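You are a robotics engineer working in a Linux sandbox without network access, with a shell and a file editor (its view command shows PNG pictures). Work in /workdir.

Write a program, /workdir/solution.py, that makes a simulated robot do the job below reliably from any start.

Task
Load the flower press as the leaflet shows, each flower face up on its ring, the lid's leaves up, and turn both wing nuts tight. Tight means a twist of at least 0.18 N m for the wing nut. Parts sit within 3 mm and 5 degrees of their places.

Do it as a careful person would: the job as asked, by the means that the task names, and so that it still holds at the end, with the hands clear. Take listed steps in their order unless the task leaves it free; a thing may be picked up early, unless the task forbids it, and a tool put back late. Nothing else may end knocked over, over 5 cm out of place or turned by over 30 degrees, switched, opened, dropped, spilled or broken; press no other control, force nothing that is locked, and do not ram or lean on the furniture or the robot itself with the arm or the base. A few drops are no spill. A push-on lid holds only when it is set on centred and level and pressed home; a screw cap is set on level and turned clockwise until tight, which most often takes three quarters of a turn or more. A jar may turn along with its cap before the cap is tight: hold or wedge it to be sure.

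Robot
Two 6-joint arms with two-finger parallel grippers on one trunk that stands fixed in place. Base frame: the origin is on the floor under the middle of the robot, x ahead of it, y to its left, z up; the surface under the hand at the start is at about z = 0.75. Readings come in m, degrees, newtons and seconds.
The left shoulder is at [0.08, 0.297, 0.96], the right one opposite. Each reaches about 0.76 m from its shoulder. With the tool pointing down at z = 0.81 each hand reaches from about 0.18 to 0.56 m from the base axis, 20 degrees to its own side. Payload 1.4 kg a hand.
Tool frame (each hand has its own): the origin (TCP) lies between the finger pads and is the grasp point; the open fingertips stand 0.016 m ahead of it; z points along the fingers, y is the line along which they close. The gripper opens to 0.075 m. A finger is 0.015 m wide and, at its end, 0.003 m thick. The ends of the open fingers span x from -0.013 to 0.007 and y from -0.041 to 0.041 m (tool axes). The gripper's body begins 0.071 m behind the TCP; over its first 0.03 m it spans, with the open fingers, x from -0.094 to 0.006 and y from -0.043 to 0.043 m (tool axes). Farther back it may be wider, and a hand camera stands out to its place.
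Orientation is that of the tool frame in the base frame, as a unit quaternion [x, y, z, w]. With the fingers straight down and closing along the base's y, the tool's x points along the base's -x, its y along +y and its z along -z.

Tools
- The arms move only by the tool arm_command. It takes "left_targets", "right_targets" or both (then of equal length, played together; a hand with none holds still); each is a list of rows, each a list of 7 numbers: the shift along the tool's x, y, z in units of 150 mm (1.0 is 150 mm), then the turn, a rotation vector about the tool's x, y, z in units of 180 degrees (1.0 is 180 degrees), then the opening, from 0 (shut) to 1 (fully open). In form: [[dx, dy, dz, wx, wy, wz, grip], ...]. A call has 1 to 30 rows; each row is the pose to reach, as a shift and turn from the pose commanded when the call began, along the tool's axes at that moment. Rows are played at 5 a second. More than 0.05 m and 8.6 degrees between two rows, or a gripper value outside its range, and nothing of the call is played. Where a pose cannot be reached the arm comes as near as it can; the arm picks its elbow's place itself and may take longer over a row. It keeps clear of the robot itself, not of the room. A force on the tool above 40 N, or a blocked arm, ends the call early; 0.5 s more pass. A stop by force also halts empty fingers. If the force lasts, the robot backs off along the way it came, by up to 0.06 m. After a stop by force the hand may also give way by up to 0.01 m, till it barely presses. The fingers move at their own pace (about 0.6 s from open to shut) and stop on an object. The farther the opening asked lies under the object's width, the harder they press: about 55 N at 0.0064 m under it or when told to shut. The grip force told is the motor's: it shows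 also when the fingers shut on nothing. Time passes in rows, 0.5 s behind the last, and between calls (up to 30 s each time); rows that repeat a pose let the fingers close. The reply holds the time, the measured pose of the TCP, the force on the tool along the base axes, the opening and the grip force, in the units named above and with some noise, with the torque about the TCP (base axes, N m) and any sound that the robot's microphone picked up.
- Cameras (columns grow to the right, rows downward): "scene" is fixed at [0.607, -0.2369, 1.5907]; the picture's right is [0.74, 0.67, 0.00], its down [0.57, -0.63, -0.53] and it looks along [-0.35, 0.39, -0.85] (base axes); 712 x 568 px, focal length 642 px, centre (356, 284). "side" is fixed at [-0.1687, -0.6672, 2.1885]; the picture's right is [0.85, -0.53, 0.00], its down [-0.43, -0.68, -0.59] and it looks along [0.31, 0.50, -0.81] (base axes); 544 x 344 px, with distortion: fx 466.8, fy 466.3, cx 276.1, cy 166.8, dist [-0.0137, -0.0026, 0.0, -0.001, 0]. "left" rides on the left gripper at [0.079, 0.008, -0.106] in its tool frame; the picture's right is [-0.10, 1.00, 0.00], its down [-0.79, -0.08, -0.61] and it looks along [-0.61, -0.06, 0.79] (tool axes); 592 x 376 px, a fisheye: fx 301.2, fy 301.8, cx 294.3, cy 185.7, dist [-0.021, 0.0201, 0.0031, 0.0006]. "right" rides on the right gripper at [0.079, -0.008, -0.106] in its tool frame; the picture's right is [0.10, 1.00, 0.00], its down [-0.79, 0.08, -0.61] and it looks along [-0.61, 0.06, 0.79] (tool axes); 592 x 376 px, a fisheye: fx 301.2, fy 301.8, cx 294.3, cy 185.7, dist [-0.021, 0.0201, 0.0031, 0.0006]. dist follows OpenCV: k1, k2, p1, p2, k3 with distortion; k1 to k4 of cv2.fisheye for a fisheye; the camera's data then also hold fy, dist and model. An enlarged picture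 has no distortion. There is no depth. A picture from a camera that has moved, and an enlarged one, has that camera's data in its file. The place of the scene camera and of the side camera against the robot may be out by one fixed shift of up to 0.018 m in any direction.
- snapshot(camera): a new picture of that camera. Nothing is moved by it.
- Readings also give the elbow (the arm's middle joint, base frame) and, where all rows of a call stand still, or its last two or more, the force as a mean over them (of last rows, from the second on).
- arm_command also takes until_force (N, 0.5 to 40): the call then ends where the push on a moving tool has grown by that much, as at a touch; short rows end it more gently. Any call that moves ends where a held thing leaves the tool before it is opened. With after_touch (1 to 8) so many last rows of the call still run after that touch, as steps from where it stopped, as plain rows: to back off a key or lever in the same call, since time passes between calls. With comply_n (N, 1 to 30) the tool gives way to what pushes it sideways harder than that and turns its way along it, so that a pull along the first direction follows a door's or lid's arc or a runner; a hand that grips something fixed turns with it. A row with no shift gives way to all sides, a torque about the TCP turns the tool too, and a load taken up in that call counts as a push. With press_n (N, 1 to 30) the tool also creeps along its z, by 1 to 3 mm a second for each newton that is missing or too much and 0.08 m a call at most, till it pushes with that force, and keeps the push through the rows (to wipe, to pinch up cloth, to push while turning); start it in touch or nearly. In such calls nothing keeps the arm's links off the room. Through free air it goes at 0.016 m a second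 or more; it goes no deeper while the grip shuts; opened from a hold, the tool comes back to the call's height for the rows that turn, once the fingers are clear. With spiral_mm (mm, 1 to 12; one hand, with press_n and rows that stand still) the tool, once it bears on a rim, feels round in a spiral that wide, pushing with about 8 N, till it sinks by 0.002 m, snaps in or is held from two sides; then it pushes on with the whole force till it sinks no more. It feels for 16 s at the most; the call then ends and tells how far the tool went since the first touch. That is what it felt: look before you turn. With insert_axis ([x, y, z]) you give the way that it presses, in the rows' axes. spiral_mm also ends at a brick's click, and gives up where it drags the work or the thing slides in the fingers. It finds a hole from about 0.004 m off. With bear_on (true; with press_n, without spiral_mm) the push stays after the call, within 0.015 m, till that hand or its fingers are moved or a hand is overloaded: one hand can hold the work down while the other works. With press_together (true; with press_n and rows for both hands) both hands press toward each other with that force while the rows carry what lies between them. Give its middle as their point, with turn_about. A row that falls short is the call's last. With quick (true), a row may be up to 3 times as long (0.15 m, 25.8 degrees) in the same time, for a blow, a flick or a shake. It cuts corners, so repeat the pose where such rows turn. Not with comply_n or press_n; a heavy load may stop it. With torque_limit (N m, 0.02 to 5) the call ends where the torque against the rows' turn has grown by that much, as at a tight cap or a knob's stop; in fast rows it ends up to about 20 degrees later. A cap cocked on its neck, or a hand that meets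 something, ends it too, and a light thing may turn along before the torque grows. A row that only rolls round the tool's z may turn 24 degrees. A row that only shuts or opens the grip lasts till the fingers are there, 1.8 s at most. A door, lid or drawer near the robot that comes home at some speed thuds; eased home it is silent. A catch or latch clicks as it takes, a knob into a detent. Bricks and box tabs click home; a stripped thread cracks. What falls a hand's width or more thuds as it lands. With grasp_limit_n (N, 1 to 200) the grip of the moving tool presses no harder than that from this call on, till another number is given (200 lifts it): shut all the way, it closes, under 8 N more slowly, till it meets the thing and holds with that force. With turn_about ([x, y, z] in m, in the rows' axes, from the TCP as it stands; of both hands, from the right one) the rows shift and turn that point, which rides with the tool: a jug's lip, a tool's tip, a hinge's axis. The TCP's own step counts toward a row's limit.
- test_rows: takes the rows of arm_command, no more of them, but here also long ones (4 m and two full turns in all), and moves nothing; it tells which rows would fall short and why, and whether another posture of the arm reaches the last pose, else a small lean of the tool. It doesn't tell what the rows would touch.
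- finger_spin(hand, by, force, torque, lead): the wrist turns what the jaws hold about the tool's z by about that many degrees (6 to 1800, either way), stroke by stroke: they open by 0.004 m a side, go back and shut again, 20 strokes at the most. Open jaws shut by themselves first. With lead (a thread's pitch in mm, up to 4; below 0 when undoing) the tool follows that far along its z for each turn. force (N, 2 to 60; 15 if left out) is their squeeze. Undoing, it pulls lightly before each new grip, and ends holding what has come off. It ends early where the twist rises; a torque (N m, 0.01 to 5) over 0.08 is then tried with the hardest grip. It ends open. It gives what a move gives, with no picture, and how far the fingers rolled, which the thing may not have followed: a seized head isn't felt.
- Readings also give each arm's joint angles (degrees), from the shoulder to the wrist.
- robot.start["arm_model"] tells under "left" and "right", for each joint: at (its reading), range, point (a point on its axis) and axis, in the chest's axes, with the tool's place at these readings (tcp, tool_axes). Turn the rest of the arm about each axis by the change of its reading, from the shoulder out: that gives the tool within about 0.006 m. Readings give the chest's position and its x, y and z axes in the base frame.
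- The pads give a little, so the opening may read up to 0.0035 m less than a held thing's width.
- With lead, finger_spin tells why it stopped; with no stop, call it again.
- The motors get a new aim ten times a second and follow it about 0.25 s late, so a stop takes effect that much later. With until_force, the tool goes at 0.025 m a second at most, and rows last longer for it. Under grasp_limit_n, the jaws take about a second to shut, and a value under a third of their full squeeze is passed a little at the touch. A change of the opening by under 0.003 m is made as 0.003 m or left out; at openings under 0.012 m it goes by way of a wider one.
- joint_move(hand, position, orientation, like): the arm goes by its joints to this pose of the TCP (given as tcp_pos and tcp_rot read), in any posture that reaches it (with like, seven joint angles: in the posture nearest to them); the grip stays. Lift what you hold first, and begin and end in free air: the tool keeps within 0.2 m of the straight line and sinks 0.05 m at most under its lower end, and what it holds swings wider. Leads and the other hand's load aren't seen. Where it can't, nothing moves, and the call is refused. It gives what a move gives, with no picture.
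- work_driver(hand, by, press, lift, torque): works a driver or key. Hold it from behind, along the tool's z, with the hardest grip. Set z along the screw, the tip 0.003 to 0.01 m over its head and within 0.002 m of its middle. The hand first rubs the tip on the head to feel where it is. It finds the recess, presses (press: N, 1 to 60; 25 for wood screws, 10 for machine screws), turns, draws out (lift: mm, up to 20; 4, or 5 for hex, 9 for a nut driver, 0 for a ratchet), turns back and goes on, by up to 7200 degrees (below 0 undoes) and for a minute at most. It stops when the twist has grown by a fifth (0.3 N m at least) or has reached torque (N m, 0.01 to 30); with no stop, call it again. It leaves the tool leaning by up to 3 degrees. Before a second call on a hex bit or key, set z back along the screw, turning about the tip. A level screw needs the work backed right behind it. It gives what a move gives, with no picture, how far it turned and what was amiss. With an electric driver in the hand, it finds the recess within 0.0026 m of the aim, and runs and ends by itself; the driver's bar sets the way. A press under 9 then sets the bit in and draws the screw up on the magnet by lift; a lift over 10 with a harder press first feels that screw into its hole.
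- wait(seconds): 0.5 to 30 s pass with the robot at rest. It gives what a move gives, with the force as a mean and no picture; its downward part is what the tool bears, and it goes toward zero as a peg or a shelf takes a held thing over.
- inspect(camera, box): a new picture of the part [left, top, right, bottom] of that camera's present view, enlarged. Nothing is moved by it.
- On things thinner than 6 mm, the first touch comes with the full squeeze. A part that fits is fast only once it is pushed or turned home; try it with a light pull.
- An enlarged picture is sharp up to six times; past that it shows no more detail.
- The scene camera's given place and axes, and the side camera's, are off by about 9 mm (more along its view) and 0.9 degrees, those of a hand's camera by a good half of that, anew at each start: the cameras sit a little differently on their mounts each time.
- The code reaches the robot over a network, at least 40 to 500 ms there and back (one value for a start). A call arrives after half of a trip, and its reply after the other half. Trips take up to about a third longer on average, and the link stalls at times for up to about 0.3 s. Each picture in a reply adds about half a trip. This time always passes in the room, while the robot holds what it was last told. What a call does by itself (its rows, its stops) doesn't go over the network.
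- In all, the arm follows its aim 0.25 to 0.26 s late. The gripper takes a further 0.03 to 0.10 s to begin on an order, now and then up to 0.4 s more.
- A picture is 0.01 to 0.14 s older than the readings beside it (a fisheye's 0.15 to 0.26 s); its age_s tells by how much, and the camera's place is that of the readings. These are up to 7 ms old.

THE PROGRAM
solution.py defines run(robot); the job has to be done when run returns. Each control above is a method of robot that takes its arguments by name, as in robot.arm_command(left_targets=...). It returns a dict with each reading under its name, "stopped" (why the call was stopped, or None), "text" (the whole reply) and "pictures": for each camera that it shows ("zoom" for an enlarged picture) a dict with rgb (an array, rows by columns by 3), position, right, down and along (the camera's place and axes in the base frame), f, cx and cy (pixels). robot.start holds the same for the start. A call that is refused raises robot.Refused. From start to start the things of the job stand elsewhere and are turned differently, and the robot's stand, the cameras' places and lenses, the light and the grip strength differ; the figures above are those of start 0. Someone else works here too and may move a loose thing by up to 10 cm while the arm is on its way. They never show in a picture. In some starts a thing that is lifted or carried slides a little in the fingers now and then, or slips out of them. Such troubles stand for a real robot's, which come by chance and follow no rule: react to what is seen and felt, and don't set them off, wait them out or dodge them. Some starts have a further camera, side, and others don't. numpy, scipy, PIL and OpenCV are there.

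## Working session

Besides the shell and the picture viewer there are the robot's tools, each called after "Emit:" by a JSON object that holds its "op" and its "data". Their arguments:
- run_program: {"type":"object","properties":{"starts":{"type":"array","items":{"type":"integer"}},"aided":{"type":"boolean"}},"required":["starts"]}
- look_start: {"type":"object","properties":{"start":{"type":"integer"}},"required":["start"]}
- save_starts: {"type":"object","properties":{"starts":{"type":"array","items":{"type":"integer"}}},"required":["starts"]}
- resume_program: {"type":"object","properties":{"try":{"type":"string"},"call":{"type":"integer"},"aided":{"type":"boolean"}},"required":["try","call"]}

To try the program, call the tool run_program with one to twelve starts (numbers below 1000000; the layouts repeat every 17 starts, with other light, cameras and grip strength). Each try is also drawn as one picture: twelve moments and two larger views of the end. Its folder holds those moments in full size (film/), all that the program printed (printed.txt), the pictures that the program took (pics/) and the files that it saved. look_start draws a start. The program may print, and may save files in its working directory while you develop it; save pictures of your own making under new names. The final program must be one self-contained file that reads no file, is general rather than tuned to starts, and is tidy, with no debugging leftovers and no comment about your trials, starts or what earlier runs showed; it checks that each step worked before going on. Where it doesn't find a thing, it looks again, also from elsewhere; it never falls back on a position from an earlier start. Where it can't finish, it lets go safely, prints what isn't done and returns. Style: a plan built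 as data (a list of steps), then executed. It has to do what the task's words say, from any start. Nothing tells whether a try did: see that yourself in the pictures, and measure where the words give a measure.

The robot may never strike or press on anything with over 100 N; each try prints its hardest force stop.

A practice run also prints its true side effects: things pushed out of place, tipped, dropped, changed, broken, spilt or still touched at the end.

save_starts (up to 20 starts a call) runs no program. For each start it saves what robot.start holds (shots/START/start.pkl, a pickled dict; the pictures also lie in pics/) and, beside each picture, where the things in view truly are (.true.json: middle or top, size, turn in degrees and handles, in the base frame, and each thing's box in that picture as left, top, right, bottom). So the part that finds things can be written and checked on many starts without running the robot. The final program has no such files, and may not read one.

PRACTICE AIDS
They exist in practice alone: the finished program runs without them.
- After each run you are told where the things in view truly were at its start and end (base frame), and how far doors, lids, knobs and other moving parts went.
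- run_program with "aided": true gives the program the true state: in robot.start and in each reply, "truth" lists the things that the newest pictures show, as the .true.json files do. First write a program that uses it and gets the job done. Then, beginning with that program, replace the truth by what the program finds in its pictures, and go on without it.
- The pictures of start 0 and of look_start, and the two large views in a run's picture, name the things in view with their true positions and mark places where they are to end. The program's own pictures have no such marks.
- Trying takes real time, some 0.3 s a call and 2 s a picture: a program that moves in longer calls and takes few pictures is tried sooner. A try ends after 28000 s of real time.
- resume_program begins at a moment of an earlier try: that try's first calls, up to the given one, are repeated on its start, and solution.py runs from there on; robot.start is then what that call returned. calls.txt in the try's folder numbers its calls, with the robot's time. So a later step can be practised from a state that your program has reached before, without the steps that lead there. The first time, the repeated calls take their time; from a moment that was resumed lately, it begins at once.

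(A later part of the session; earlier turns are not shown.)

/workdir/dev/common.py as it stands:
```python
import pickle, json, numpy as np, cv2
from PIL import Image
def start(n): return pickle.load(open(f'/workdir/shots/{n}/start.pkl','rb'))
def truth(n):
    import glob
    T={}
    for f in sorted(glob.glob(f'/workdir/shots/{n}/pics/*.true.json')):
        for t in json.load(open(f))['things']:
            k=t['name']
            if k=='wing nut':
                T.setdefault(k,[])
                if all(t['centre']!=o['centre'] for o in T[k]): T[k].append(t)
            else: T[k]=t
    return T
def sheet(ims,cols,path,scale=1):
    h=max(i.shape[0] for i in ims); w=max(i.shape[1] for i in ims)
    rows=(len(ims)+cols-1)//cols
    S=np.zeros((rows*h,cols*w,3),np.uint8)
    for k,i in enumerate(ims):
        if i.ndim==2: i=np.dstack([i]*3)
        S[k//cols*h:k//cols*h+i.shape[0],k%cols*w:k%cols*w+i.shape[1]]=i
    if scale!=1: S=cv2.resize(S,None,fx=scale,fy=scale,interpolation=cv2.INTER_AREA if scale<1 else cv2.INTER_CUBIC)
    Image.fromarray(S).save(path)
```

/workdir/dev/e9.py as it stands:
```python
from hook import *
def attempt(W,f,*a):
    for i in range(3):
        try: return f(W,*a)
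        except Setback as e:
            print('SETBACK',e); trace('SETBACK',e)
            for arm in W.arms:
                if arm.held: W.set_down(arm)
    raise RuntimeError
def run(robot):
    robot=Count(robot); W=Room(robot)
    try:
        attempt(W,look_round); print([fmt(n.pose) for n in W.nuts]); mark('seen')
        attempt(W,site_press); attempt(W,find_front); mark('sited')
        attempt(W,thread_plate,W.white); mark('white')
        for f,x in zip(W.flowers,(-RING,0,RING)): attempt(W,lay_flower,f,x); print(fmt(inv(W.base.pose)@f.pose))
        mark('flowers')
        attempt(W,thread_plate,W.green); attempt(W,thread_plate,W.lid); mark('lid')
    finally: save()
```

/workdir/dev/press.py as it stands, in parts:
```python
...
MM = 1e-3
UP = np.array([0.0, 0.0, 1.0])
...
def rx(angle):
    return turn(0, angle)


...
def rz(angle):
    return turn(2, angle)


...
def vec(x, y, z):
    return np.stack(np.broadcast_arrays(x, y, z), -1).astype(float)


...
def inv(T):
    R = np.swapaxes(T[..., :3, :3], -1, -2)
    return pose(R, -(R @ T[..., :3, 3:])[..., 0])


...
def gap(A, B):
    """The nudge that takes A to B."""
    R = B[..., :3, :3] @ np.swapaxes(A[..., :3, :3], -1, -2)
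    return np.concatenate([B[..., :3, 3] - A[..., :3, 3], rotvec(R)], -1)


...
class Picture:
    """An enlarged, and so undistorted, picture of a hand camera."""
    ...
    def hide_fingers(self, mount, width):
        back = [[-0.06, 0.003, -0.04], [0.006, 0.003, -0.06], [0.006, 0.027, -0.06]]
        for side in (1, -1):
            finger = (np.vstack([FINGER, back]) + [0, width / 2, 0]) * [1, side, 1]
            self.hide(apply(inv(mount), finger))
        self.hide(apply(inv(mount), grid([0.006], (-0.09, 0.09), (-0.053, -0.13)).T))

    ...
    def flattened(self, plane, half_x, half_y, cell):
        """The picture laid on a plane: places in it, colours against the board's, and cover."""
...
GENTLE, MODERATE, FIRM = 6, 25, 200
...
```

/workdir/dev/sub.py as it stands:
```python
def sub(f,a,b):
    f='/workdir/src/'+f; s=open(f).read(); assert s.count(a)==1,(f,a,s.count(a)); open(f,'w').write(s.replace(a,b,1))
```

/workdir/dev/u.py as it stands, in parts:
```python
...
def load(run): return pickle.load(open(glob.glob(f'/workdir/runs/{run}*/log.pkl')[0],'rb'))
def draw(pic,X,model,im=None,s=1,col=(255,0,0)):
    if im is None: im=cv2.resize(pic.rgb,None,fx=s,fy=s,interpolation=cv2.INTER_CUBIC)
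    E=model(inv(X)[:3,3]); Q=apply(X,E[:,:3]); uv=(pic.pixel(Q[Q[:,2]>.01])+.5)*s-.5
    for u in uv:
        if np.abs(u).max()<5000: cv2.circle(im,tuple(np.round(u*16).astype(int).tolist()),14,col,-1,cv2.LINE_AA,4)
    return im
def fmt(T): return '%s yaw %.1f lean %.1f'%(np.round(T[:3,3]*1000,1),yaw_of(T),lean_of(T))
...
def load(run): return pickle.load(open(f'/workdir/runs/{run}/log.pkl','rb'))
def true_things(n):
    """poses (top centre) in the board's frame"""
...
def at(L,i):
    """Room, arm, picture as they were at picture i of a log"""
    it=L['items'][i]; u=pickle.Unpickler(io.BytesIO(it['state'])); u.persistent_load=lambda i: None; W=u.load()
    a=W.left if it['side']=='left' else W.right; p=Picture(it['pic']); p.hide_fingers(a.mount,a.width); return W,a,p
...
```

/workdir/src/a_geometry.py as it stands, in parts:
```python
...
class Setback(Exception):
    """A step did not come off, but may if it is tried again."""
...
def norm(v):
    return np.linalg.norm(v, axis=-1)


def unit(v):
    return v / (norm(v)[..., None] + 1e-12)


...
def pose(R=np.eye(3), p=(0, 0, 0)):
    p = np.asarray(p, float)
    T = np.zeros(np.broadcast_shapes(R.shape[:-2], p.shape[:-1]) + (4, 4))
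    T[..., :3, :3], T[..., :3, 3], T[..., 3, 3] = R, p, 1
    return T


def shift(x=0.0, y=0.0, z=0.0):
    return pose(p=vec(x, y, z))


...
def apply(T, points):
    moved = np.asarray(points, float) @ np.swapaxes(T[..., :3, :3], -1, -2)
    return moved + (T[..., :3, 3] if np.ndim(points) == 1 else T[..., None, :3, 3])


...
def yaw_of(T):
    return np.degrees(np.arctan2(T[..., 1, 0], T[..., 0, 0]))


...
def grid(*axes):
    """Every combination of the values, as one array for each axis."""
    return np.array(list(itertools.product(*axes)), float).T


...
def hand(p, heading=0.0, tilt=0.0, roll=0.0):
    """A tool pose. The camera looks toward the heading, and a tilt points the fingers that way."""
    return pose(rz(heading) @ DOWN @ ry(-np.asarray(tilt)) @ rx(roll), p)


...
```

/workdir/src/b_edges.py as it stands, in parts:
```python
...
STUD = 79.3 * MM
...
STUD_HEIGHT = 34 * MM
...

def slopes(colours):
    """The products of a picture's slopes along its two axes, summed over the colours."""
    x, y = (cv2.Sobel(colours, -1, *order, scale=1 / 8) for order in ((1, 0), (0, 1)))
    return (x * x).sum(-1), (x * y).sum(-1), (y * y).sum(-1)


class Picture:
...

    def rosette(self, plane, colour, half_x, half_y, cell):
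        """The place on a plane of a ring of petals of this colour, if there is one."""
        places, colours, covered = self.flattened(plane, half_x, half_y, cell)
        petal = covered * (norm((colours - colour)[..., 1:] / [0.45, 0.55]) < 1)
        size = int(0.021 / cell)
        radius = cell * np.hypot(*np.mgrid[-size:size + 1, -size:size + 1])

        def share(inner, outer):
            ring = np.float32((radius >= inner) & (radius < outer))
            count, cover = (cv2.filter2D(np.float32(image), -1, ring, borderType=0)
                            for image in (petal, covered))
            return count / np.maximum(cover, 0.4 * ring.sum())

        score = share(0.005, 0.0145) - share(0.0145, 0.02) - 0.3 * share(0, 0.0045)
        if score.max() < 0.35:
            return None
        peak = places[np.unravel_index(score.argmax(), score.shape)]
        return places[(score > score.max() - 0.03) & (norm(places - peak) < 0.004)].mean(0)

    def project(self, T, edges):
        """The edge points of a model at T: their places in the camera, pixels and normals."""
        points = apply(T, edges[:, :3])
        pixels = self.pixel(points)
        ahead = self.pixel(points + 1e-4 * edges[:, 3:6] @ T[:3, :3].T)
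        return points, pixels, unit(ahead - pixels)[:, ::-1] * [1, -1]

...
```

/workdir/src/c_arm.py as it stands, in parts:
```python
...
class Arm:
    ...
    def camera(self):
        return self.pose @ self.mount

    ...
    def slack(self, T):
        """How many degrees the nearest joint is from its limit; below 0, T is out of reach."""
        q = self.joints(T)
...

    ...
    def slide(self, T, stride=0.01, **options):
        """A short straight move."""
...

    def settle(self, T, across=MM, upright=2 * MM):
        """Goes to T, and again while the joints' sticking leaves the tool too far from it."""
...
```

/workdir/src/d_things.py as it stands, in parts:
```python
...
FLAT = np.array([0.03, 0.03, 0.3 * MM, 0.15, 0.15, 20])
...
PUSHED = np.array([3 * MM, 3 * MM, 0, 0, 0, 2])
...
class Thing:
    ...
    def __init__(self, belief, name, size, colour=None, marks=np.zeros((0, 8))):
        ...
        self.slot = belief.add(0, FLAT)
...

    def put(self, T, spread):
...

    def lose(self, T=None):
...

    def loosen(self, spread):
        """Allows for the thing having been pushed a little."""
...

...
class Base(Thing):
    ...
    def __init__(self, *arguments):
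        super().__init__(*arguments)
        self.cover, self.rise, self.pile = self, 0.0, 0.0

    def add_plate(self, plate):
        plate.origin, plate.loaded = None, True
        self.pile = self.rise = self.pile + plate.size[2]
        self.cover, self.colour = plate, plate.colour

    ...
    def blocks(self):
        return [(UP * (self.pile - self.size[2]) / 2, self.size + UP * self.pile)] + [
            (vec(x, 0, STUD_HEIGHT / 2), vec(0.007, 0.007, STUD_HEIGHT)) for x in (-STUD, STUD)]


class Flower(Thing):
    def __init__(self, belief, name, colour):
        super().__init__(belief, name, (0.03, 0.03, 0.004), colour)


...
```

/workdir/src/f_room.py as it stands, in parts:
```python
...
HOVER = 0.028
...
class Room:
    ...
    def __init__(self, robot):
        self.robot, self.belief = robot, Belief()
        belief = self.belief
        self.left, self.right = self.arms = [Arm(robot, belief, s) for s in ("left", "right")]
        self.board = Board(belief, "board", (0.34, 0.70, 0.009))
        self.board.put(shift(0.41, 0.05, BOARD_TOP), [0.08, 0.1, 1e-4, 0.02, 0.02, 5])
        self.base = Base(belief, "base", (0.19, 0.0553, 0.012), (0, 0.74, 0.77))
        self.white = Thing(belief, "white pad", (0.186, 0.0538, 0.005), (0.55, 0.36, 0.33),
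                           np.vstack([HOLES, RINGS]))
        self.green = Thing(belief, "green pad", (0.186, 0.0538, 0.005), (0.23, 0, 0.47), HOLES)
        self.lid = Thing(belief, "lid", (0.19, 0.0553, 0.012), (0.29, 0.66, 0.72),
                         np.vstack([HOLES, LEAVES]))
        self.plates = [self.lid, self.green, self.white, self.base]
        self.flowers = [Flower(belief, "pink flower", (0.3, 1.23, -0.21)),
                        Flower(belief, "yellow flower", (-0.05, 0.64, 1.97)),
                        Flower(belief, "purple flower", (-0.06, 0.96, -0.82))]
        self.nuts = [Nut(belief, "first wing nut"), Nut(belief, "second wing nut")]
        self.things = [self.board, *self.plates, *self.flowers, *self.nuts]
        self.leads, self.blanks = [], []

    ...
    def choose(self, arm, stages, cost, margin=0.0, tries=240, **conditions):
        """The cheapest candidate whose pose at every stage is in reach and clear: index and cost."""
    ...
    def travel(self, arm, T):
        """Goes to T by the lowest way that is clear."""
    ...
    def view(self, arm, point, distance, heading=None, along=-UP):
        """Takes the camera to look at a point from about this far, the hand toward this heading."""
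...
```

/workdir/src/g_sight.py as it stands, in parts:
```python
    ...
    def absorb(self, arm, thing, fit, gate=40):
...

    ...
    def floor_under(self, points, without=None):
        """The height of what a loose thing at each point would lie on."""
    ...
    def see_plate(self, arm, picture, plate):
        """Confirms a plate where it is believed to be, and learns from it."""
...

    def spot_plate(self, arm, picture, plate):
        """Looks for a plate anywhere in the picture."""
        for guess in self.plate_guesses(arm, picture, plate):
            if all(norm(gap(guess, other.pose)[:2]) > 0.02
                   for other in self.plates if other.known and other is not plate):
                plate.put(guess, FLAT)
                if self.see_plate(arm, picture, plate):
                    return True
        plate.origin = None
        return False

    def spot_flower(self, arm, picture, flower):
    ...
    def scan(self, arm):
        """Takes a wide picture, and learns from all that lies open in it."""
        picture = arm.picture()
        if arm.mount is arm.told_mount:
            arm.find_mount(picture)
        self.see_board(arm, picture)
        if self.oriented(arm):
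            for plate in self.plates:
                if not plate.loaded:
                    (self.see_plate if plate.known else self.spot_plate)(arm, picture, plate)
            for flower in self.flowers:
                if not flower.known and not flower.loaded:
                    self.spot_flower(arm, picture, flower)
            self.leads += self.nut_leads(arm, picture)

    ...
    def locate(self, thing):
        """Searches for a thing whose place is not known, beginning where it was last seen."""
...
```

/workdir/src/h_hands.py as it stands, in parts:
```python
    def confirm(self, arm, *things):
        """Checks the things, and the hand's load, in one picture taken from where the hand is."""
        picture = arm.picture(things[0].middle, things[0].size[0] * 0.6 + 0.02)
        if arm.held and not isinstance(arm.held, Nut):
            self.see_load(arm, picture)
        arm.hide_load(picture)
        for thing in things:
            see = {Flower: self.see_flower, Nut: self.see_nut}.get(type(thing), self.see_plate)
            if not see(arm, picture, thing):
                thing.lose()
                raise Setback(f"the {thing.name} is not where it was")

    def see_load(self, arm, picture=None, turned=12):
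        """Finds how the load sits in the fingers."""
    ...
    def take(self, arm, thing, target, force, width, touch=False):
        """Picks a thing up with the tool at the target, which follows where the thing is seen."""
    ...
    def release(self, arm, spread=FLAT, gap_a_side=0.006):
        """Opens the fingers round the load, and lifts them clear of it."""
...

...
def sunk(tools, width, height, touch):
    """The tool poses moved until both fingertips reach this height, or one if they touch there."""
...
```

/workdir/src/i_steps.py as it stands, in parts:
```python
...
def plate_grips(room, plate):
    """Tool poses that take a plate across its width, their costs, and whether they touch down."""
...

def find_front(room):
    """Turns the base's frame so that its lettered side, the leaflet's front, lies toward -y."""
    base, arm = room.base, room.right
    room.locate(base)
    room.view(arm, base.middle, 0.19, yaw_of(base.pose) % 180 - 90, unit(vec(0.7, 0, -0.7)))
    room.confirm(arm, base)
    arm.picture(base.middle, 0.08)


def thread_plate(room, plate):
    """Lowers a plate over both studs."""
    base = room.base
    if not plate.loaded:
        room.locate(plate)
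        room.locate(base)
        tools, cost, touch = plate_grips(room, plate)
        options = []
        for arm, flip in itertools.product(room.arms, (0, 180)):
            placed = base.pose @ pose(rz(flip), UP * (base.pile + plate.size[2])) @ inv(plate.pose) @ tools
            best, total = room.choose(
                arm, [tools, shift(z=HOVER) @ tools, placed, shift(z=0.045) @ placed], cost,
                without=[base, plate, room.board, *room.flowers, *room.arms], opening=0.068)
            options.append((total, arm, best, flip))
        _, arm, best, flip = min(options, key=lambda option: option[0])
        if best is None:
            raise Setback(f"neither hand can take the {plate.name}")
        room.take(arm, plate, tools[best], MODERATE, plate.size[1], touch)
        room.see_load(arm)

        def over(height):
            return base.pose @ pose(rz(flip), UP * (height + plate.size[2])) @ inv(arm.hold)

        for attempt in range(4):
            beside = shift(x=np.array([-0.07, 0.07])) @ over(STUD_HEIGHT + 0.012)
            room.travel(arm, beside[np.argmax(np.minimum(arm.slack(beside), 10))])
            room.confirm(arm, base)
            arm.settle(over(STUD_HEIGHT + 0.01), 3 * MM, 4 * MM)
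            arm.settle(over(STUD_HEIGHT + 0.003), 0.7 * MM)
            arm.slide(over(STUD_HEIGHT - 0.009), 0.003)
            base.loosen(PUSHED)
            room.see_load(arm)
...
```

```bash
cd /workdir/dev; cat > t12.py <<'E'
from u import *
ims=[]
L=load('016_start12'); W,a,p=at(L,18); f=W.flowers[0]; ims.append(draw(p,inv(a.camera)@f.pose,f.edges)); print(fmt(f.pose)); print([ (x['name'],x['centre']) for x in L['items'][18]['truth'] or []])
W,a,p=at(L,19); print(L['items'][19]['tag']); ims.append(p.rgb)
L=load('016_start13'); W,a,p=at(L,13); ims.append(draw(p,inv(a.camera)@W.base.pose,W.base.edges))
for s,i in ((4,14),(7,14),(12,12),(13,19)):
    L=load('016_start%d'%s); W,a,p=at(L,i); ims.append(p.rgb)
sheet(ims,4,'/workdir/v/a.png',.6)
E
python t12.py; sed -n 121,135p ../runs/016_start12/trace.txt; sed -n 132,150p ../runs/016_start13/trace.txt
```

```text
[ 439.2 -188.   783. ] yaw 94.3 lean 0.0
[('press base', [0.351, 0.008, 0.784]), ('white blotting pad', [0.351, 0.008, 0.777]), ('green blotting pad', [0.395, 0.317, 0.777]), ('press lid', [0.49, 0.324, 0.781]), ('pink cosmos', [0.524, -0.18, 0.781]), ('yellow daisy', [0.374, -0.191, 0.781]), ('purple aster', [0.449, -0.186, 0.781]), ('wing nut', [0.234, 0.014, 0.76]), ('wing nut', [0.595, 0.006, 0.757]), ('drying stand', [0.449, -0.186, 0.769]), ('blue project board', [0.408, 0.082, 0.754]), ('slatted rest', [0.395, 0.317, 0.767]), ('flower press leaflet', [0.715, 0.0, 0.883]), ('statice sprig', [0.541, 0.499, 0.793]), ('small cotton boll', [0.537, 0.509, 0.788]), ('seed head', [0.556, 0.496, 0.794])]
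scan
SETBACK the pink flower is not where it was
pic 19 call 62 t 112.0 right scan locate
   fit board match 0.99 marked 1.00 seen 0.25 [-1.87 -0.08  0.14 -0.15  0.29  0.01]
   surprise 5.0 
   fit lid match 0.00 marked 0.00 seen 0.00 [ 0.  0.  0. -0. -0. -0.]
   fit green pad match 0.00 marked 0.00 seen 0.00 [ 0.  0.  0. -0.  0.  0.]
   fit base match 0.93 marked 0.97 seen 1.00 [ 0.47 -0.29  1.49 -0.49 -0.39 -0.11]
   surprise 2.8 
   surprise 0.0 
pic 20 call 64 t 114.4 right confirm take
   surprise 0.0 
   settle (0.0015,) [[1.3, 1.7, 2.9], [0.5, 0.7, 1.0]] [ 0.06 -0.32  0.1 ] F [-4.5 -0.8 -0.2]
   settle (0.002,) [[0.9, -0.7, 0.4]] [ 0.01 -0.07 -0.06] F [ 3.5  1.1 -0.2]
pic 21 call 71 t 126.1 right confirm lay_flower
   fit base match 0.97 marked 0.95 seen 0.51 [ 2.16  1.04  2.1   0.13 -0.24  0.01]
SETBACK the base is not where it was
pic 14 call 36 t 83.0 right scan locate
   fit board match 0.88 marked 1.00 seen 0.29 [ 1.14 -0.39  0.32 -0.04 -0.22 -0.38]
   surprise 4.2 
   fit lid match 1.00 marked 1.00 seen 0.28 [ 0.67  1.29  0.55  0.15  0.16 -0.07]
   fit green pad match 1.00 marked 1.00 seen 0.86 [ 0.17  1.93 -0.45  0.1  -0.08 -0.36]
   surprise 5.1 
   fit white pad match 0.99 marked 1.00 seen 0.65 [ 0.3  -0.47  0.27  0.    0.05 -0.3 ]
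   surprise 2.1 
   fit base match 0.99 marked 0.94 seen 1.00 [-3.27  0.78  2.13  0.06 -0.7  -1.6 ]
   surprise 4.5 
pic 15 call 38 t 86.1 right confirm take
   fit base match 1.00 marked 1.00 seen 0.88 [ 0.48  0.88  0.53 -0.07 -0.56  0.39]
   surprise 6.1 
   settle (0.0015,) [[0.3, -0.3, 0.3]] [-0.2   0.11 -0.17] F [-0.3 -0.2  0.4]
   settle (0.002,) [[1.0, 1.3, 1.1]] [ 0.2  -0.45  0.07] F [-0.6 -0.7  0. ]
pic 16 call 44 t 94.1 right see_load site_press
   fit base match 1.00 marked 1.00 seen 0.45 [-0.88  0.2   0.23  0.43 -0.24 -0.12]
   settle (0.002,) [[1.4, -0.2, 2.0]] [ 0.09 -0.01 -0.13] F [1.9 3.2 0.8]
```

View /workdir/v/a.png

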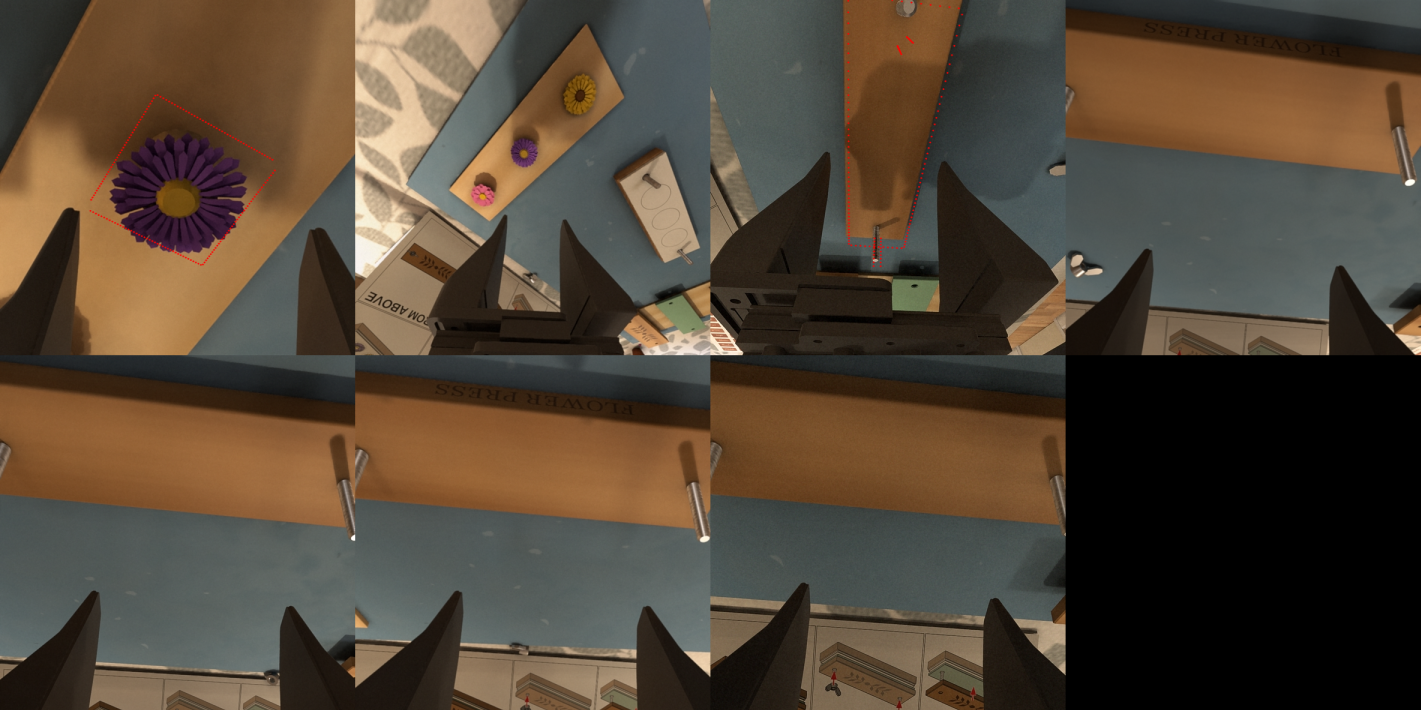

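```bash
cd /workdir/dev; cat > t12.py <<'E'
from u import *
L=load('016_start13')
for i,it in enumerate(L['items'][:16]):
    print(i,it['tag'],[ (x['centre'],x['yaw']) for x in it['truth'] or [] if 'base' in x['name']], end=' ')
    W,a,p=at(L,i); print(fmt(W.base.pose) if W.base.known else None)
E
python t12.py; grep -n "fit base" -A1 ../runs/016_start13/trace.txt | head -20; cat ../runs/016_start13/printed.txt | tail -20
```

```text
0 scan [([0.469, -0.033, 0.784], 89.0)] None
1 scan [([0.469, -0.033, 0.784], 89.0)] None
2 scan [([0.469, -0.033, 0.784], 89.0)] [479.6 -15.1 775. ] yaw -89.5 lean 0.0
3 scan [([0.469, -0.033, 0.784], 89.0)] [475.2 -14.1 775.1] yaw -90.7 lean 0.0
4 scan [([0.469, -0.033, 0.784], 89.0)] [473.6 -16.2 775.2] yaw -90.7 lean 0.0
5 scan [([0.469, -0.033, 0.784], 89.0)] [472.8 -18.1 775.2] yaw -90.9 lean 0.0
6 spot_nut [([0.469, -0.033, 0.784], 89.0)] [472.6 -17.8 775.2] yaw -91.2 lean 0.0
7 spot_nut [([0.469, -0.033, 0.784], 89.0)] [472.6 -17.8 775.2] yaw -91.2 lean 0.0
8 spot_nut [([0.469, -0.033, 0.784], 89.0)] [472.6 -17.8 775.2] yaw -91.2 lean 0.0
9 scan [([0.469, -0.033, 0.784], 89.0)] [472.6 -17.8 775.2] yaw -91.2 lean 0.0
10 spot_nut [([0.469, -0.033, 0.784], 89.0)] [472.7 -17.9 775.2] yaw -91.0 lean 0.0
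11 spot_nut [([0.469, -0.033, 0.784], 89.0)] [472.7 -17.9 775.2] yaw -91.0 lean 0.0
12 spot_nut [([0.469, -0.033, 0.784], 89.0)] [472.9 -17.8 775.2] yaw -91.0 lean 0.0
13 confirm [([0.469, -0.033, 0.784], 89.0)] [472.9 -17.8 775.2] yaw -91.0 lean 0.0
14 scan [([0.469, -0.033, 0.784], 89.0)] None
15 confirm [([0.469, -0.033, 0.784], 89.0)] [473.1 -30.7 775.2] yaw -91.3 lean 0.0
11:   fit base match 0.28 marked 0.22 seen 0.66 [-4.57  4.25  0.05 -0.04 -0.04  5.23]
12:   fit base match 0.40 marked 0.92 seen 0.65 [ 2.35 -2.08 -0.09  0.07  0.02  2.01]
13-pic 1 call 5 t 11.4 left scan survey
--
22:   fit base match 0.79 marked 0.50 seen 0.72 [ 3.64 -0.94  3.99  0.56 -0.42 -1.29]
23-   surprise 2.5 
--
30:   fit base match 0.71 marked 0.56 seen 0.95 [ 0.28 -1.04  2.6   0.31 -0.23 -0.31]
31-   surprise 3.1 
--
41:   fit base match 0.87 marked 0.67 seen 0.57 [-0.91 -0.19  3.6   0.25  0.3   0.23]
42-   surprise 2.8 
--
50:   fit base match 0.77 marked 0.22 seen 0.64 [ 0.5  -0.36  4.42  0.17  0.23 -0.17]
51-pic 5 call 14 t 28.8 right scan survey
--
59:   fit base match 0.63 marked 0.11 seen 1.00 [ 1.01 -1.04  2.04  0.35 -0.02 -0.22]
60-pic 6 call 16 t 31.2 right spot_nut follow_leads
--
96:   fit base match 0.00 marked 0.00 seen 0.00 [ 0.  0.  0.  0. -0. -0.]
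['[318.8 -31.2 767.8] yaw 86.2 lean 111.9', '[216.4  66.2 757. ] yaw -120.2 lean 123.3']
MARK seen call 31 t 71.1
SETBACK the base is not where it was
MARK sited call 52 t 103.2
MARK white call 72 t 133.9
[-44.6   0.1   8.9] yaw -180.0 lean 0.0
SETBACK neither hand can take the yellow flower
SETBACK neither hand can take the yellow flower
SETBACK neither hand can take the yellow flower
Traceback (most recent call last):
  File "/workdir/dev/e9.py", line 16, in run
    for f,x in zip(W.flowers,(-RING,0,RING)): attempt(W,lay_flower,f,x); print(fmt(inv(W.base.pose)@f.pose))
                                              ~~~~~~~^^^^^^^^^^^^^^^^^^
  File "/workdir/dev/e9.py", line 9, in attempt
    raise RuntimeError
RuntimeError
```

```bash
cd /workdir/dev; cat > t12.py <<'E'
from u import *
import glob,os
res={0:[],1:[],2:[]}
for run in sorted(glob.glob('/workdir/runs/01[0-6]_start*')):
    if not os.path.exists(run+'/log.pkl'): continue
    L=load(os.path.basename(run)); n=int(run.split('start')[1])
    if 'state' not in L['items'][0]: continue
    TT=true_things(n)
    try: Wl=at(L,min(6,len(L['items'])-1))[0]
    except Exception as e: continue
    for i,it in enumerate(L['items'][:7]):
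        if it['tag']!='scan' or it['side']!='right': continue
        W,a,p=at(L,i); 
        a.belief.x[:]=Wl.belief.x; a.mount=Wl.right.mount; B=Wl.board.pose
        s=''
        for k,nm in enumerate(('pink cosmos','yellow daisy','purple aster')):
            T=inv(a.camera)@B@TT[nm]@shift(z=-.0015)
            pl,co,cov=p.flattened(T,.02,.02,.001); r=norm(pl); m=cov&(r>.006)&(r<.012)
            if m.sum()>200: c=np.median(co[m],0); res[k].append(c); s+=' %d %s'%(k,c)
        print(run[-12:],i,s)
for k in res: print(k,np.mean(res[k],0),np.std(res[k],0),np.min(res[k],0),np.max(res[k],0))
E
python t12.py
```

```text
/016_start12 3  0 [ 0.37  1.23 -0.22] 1 [-0.1   0.65  2.03] 2 [-0.03  0.97 -0.82]
/016_start12 4  0 [ 0.35  1.24 -0.2 ] 1 [-0.    0.63  2.03] 2 [-0.04  0.96 -0.81]
/016_start12 5 
/016_start13 3  0 [ 0.29  1.27 -0.21] 1 [-0.06  0.65  1.96] 2 [-0.09  0.95 -0.82]
/016_start13 4  0 [ 0.25  1.28 -0.17] 1 [-0.33  0.69  1.97] 2 [-0.16  0.98 -0.77]
/016_start13 5 
s/016_start4 3  0 [ 0.33  1.24 -0.23] 1 [-0.11  0.66  2.  ] 2 [-0.08  0.94 -0.81]
s/016_start4 4  0 [ 0.29  1.25 -0.21] 1 [-0.06  0.65  1.96] 2 [-0.11  0.93 -0.81]
s/016_start4 5 
s/016_start7 3  0 [ 0.32  1.25 -0.23] 1 [-0.12  0.66  2.01] 2 [-0.09  0.94 -0.81]
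s/016_start7 4  0 [ 0.32  1.24 -0.21] 1 [-0.07  0.65  1.99] 2 [-0.1   0.94 -0.8 ]
s/016_start7 5 
0 [ 0.32  1.25 -0.21] [0.03 0.02 0.02] [ 0.25  1.23 -0.23] [ 0.37  1.28 -0.17]
1 [-0.11  0.66  1.99] [0.09 0.02 0.03] [-0.33  0.63  1.96] [-0.    0.69  2.03]
2 [-0.09  0.95 -0.8 ] [0.04 0.02 0.01] [-0.16  0.93 -0.82] [-0.03  0.98 -0.77]
```

```bash
cd /workdir/dev; cat > t12.py <<'E'
from u import *
ims=[]
for s,i in ((4,14),(7,14),(12,12),(13,19)):
  for j in (i-1,i):
    L=load('016_start%d'%s); W,a,p=at(L,i); p=Picture(L['items'][j]['pic']); p.hide_fingers(a.mount,a.width); b=W.base
    side=np.sign(apply(inv(b.pose),a.camera[:3,3])[1])
    face=inv(a.camera)@b.pose@pose(rx(90),(0,side*b.size[1]/2,-b.size[2]/2))
    pl,co,cov=p.flattened(face,.09,.0035,.3*MM)
    light=co[...,0]; prof=light.mean(1); d=abs(light-ndimage.gaussian_filter1d(light,8,axis=0)); d2=abs(prof-ndimage.gaussian_filter1d(prof,8))
    x=abs(pl[:,0,0]); mid=(x<.045)&cov.all(1); out=(x>.055)&cov.all(1)
    print(s,j,cov.mean(),'%.4f %.4f | %.4f %.4f'%(d[mid].mean(),d[out].mean() if out.any() else 0,d2[mid].mean(),d2[out].mean() if out.any() else 0))
    ims.append(np.uint8(np.clip((light.T-light.mean())*400+128,0,255)))
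cv2.imwrite('/workdir/v/a.png',cv2.resize(np.vstack(ims),None,fx=1.5,fy=1.5))
E
python t12.py
```

```text
4 13 1.0 0.0593 0.0193 | 0.0466 0.0163
4 14 0.7989583333333333 0.0823 0.0090 | 0.0591 0.0043
7 13 1.0 0.0105 0.0097 | 0.0055 0.0049
7 14 0.7900694444444445 0.0123 0.0121 | 0.0052 0.0060
12 11 1.0 0.0621 0.0171 | 0.0479 0.0124
12 12 0.7997916666666667 0.0828 0.0132 | 0.0596 0.0059
13 18 1.0 0.0225 0.0237 | 0.0120 0.0124
13 19 0.7916666666666666 0.0253 0.0280 | 0.0113 0.0145
```

```bash
cd /workdir/dev; cat > ed.py <<'E'
from sub import sub
S='../src/'
sub(S+'b_edges.py','''    def rosette(self, plane, colour, half_x, half_y, cell):
        """The place on a plane of a ring of petals of this colour, if there is one."""
        places, colours, covered = self.flattened(plane, half_x, half_y, cell)
        petal = covered * (norm((colours - colour)[..., 1:] / [0.45, 0.55]) < 1)
''','''    def rosette(self, plane, colour, half_x, half_y, cell):
        """The place on a plane of a ring of petals of this colour, if there is one."""
        places, colours, covered = self.flattened(plane, half_x, half_y, cell)
        unlike = {name: norm((colours[..., 1:] - hue) / [0.45, 0.55]) for name, hue in HUES.items()}
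        petal = covered & (unlike[colour] < 1) & (unlike[colour] <= np.min([*unlike.values()], 0))
''')
sub(S+'b_edges.py','''def slopes(colours):''','''HUES = {"pink": (1.24, -0.21), "yellow": (0.65, 1.98), "purple": (0.95, -0.81)}


def slopes(colours):''')
sub(S+'b_edges.py','''    def project(self, T, edges):''','''    def lettered(self, plane):
        """Whether the strip along a plane's x is more streaked in its middle than at its ends."""
        places, colours, covered = self.flattened(plane, 0.09, 0.0035, 0.3 * MM)
        light, outward = colours[..., 0].mean(1), abs(places[:, 0, 0])
        streaks = abs(light - ndimage.gaussian_filter1d(light, 8))
        middle, ends = covered.all(1) & (outward < 0.045), covered.all(1) & (outward > 0.055)
        if min(middle.sum(), ends.sum()) < 80:
            raise Setback("the side of the base is not in view")
        return streaks[middle].mean() > 0.008 + 1.4 * streaks[ends].mean()

    def project(self, T, edges):''')
sub(S+'f_room.py','''[Flower(belief, "pink flower", (0.3, 1.23, -0.21)),
                        Flower(belief, "yellow flower", (-0.05, 0.64, 1.97)),
                        Flower(belief, "purple flower", (-0.06, 0.96, -0.82))]''','''[Flower(belief, colour) for colour in HUES]''')
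sub(S+'d_things.py','''    def __init__(self, belief, name, colour):
        super().__init__(belief, name, (0.03, 0.03, 0.004), colour)''','''    def __init__(self, belief, colour):
        super().__init__(belief, f"{colour} flower", (0.03, 0.03, 0.004), colour)''')
sub(S+'d_things.py','''        self.cover, self.rise, self.pile = self, 0.0, 0.0

    def add_plate(self, plate):
        plate.origin, plate.loaded = None, True
        self.pile = self.rise = self.pile + plate.size[2]
''','''        self.cover, self.rise = self, 0.0

    def add_plate(self, plate, seat):
        plate.origin, plate.loaded = None, True
        self.rise = seat + plate.size[2]
''')
sub(S+'d_things.py','''(UP * (self.pile - self.size[2]) / 2, self.size + UP * self.pile)''','''(UP * (self.rise - self.size[2]) / 2, self.size + UP * self.rise)''')
sub(S+'g_sight.py','''                plate.put(guess, FLAT)
                if self.see_plate(arm, picture, plate):
                    return True
''','''                plate.put(guess, FLAT)
                fit = max((self.fit(arm, picture, plate, inv(arm.camera) @ guess @ shift(along))
                           for along in (0, -0.012, 0.012)), key=lambda fit: fit.match + fit.marked)
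                if fit.good and self.absorb(arm, plate, fit):
                    return True
''')
sub(S+'g_sight.py','''                if not plate.loaded:
                    (self.see_plate if plate.known else self.spot_plate)(arm, picture, plate)
''','''                if plate.known:
                    fit = self.fit(arm, picture, plate)
                    if not (fit.good and self.absorb(arm, plate, fit)) and fit.seen > 0.6:
                        plate.lose()
                if not plate.known and not plate.loaded:
                    self.spot_plate(arm, picture, plate)
''')
sub(S+'h_hands.py','''                raise Setback(f"the {thing.name} is not where it was")
''','''                raise Setback(f"the {thing.name} is not where it was")
        return picture
''')
s=open(S+'i_steps.py').read()
i=s.index('def find_front'); s=s[:i]+'''def find_front(room):
    """Turns the base's frame so that its lettered side, the leaflet's front, lies toward -y."""
    base, arm = room.base, room.right
    room.locate(base)
    near = -1 if base.pose[0, 1] > 0 else 1
    side = pose(rx(90), base.size * [0, near / 2, -0.5])
    room.view(arm, apply(base.pose, side[:3, 3]), 0.19, yaw_of(base.pose) + 90 * -near,
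              unit(vec(0.7, 0, -0.7)))
    picture = room.confirm(arm, base)
    if picture.lettered(inv(arm.camera) @ base.pose @ side) == (near > 0):
        base.origin = base.origin @ pose(rz(180))


def thread_plate(room, plate):
    """Lowers a plate over both studs."""
    base = room.base
    room.locate(base)
    if plate.loaded:
        return
    room.locate(plate)
    covered = [flower for flower in room.flowers if flower.loaded and base.cover is room.white]
    seat = base.rise + max([flower.height for flower in covered], default=0)
    tools, cost, touch = plate_grips(room, plate)

    def over(height, flip):
        return base.pose @ pose(rz(flip), UP * (height + plate.size[2]))

    options = []
    for arm, flip in itertools.product(room.arms, (0, 180)):
        placed = over(seat, flip) @ inv(plate.pose) @ tools
        best, total = room.choose(
            arm, [tools, shift(z=HOVER) @ tools, placed, shift(z=0.045) @ placed], cost,
            without=[base, plate, room.board, *room.flowers, *room.arms], opening=0.068)
        options.append((total, arm, best, flip))
    _, arm, best, flip = min(options, key=lambda option: option[0])
    if best is None:
        raise Setback(f"neither hand can take the {plate.name}")
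    room.take(arm, plate, tools[best], MODERATE, plate.size[1], touch)
    room.see_load(arm)
    for _ in range(4):
        beside = shift(np.array([-0.07, 0.07])) @ over(STUD_HEIGHT + 0.012, flip) @ inv(arm.hold)
        room.travel(arm, beside[np.argmax(np.minimum(arm.slack(beside), 10))])
        room.confirm(arm, base)
        arm.settle(over(STUD_HEIGHT + 0.01, flip) @ inv(arm.hold), 3 * MM, 4 * MM)
        arm.settle(over(STUD_HEIGHT + 0.003, flip) @ inv(arm.hold), 0.7 * MM)
        arm.slide(over(max(seat + MM, STUD_HEIGHT - 0.009), flip) @ inv(arm.hold), 0.003)
        base.loosen(PUSHED)
        room.see_load(arm)
        holes = apply(inv(base.pose) @ arm.pose @ arm.hold, vec([-STUD, STUD], 0, -plate.size[2]))
        if holes[:, 2].max() < STUD_HEIGHT - 0.004:
            break
        arm.slide(shift(z=0.022) @ arm.pose)
    else:
        raise Setback(f"the {plate.name} does not go over the studs")
    arm.slide(shift(z=seat + MM - holes[:, 2].mean()) @ arm.pose, 0.006)
    room.release(arm)
    base.add_plate(plate, seat)
    for flower in covered:
        flower.origin = None
    room.confirm(arm, base)


def lay_flower(room, flower, ring):
    """Lays a flower in the middle of its ring on the white pad."""
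    base = room.base
    room.locate(base)
    room.locate(flower)
    attitude = flower.pose[:3, :3]

    def seat(height=0.0):
        return pose(attitude, apply(base.pose, (ring, 0, base.rise + flower.height + height)))

    for _ in range(4):
        if norm(gap(flower.pose, seat())[:2]) < 1.5 * MM:
            flower.loaded = True
            return
        underside = flower.pose[2, 3] - flower.height
        touch = underside - room.floor_under(flower.middle) < 0.004
        headings, tilts = grid(range(-180, 180, 15), range(-20, 41, 10))
        tools = sunk(hand(flower.middle, headings, tilts), flower.size[1],
                     underside - 0.5 * MM * (not touch), touch)
        placed = seat(0.002) @ inv(flower.pose) @ tools
        options = []
        for arm in room.arms:
            best, total = room.choose(
                arm, [tools, shift(z=HOVER) @ tools, placed, shift(z=HOVER) @ placed],
                (tilts / 30) ** 2, -0.002, without=[flower, *room.arms], opening=0.044)
            options.append((total, arm, best))
        _, arm, best = min(options, key=lambda option: option[0])
        if best is None:
            raise Setback(f"neither hand can take the {flower.name}")
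        room.take(arm, flower, tools[best], GENTLE, flower.size[1], touch)
        room.travel(arm, seat(HOVER) @ inv(arm.hold))
        room.confirm(arm, base)
        arm.settle(seat(0.0025) @ inv(arm.hold), 0.7 * MM, 1.3 * MM)
        room.release(arm, gap_a_side=0.004)
        flower.put(seat(), FLAT)
        room.confirm(arm, base, flower)
    raise Setback(f"the {flower.name} does not stay in the middle of its ring")
'''
open(S+'i_steps.py','w').write(s)
E
python ed.py; cd ..; ./build.sh; cd dev; python -c "import press"; sed -i "s/attempt(W,site_press); attempt(W,find_front); mark('sited')/attempt(W,site_press); attempt(W,find_front); mark('sited'); print(fmt(W.base.pose),tr('base'))/" e9.py; cat ../v/all.txt | head -30
```

```text
0 ['scene', 'right', 'left', 'side'] [0.3097, 0.2489, 1.0005] [0.2664, -0.0614, 1.0071] [-0.0001, 0.0, 0.9601] [ 0.607  -0.2369  1.5907] (568, 712, 3) (376, 592, 3) 301.2
     press base [0.292, 0.161, 0.784] [0.19, 0.056, 0.05] 164.0 0
     white blotting pad [0.286, 0.373, 0.777] [0.186, 0.054, 0.005] -91.0 0
     green blotting pad [0.381, 0.372, 0.777] [0.186, 0.054, 0.005] -91.0 0
     press lid [0.476, 0.37, 0.781] [0.19, 0.056, 0.012] -91.0 0
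     pink cosmos [0.463, -0.135, 0.781] [0.03, 0.03, 0.004] -91.0 0
     yellow daisy [0.313, -0.132, 0.781] [0.03, 0.03, 0.004] -91.0 0
     purple aster [0.388, -0.134, 0.781] [0.03, 0.03, 0.004] -91.0 0
     wing nut [0.466, 0.047, 0.764] [0.034, 0.014, 0.02] 68.0 112
     wing nut [0.496, 0.192, 0.764] [0.034, 0.014, 0.02] -67.0 112
     slatted rest [0.381, 0.372, 0.767] [0.14, 0.27, 0.016] -91.0 0
     blue project board [0.372, 0.137, 0.754] [0.7, 0.34, 0.009] -91.0 0
     drying stand [0.388, -0.134, 0.769] [0.07, 0.22, 0.02] -91.0 0
     flower press leaflet [0.665, 0.1, 0.883] [0.42, 0.193, 0.265] -90.0 0
     statice sprig [0.491, 0.599, 0.793] [0.022, 0.016, 0.029] 180.0 0
     seed head [0.507, 0.596, 0.794] [0.014, 0.018, 0.031] 180.0 0
     small cotton boll [0.487, 0.609, 0.788] [0.024, 0.014, 0.019] 180.0 0
1 ['scene', 'right', 'left', 'side'] [0.2912, 0.418, 0.9781] [0.2233, -0.5008, 1.0166] [-0.0002, 0.0001, 0.9599] [ 0.9201 -0.5281  1.576 ] (568, 712, 3) (376, 592, 3) 301.2
     press base [0.45, -0.007, 0.784] [0.19, 0.056, 0.05] -128.0 0
     white blotting pad [0.391, 0.196, 0.777] [0.186, 0.054, 0.005] -90.0 0
     green blotting pad [0.486, 0.196, 0.777] [0.186, 0.054, 0.005] -90.0 0
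     press lid [0.581, 0.195, 0.781] [0.19, 0.056, 0.012] -90.0 0
     pink cosmos [0.572, -0.31, 0.781] [0.03, 0.03, 0.004] -90.0 0
     yellow daisy [0.422, -0.309, 0.781] [0.03, 0.03, 0.004] -90.0 0
     purple aster [0.497, -0.309, 0.781] [0.03, 0.03, 0.004] -90.0 0
     wing nut [0.601, 0.022, 0.764] [0.034, 0.014, 0.02] -103.0 112
     wing nut [0.48, -0.185, 0.764] [0.034, 0.014, 0.02] 135.0 112
     statice sprig [0.591, 0.449, 0.793] [0.022, 0.016, 0.029] 180.0 0
     small cotton boll [0.587, 0.459, 0.788] [0.024, 0.014, 0.019] 180.0 0
     bunny tail [0.604, 0.473, 0.799] [0.012, 0.014, 0.04] 180.0 0
```

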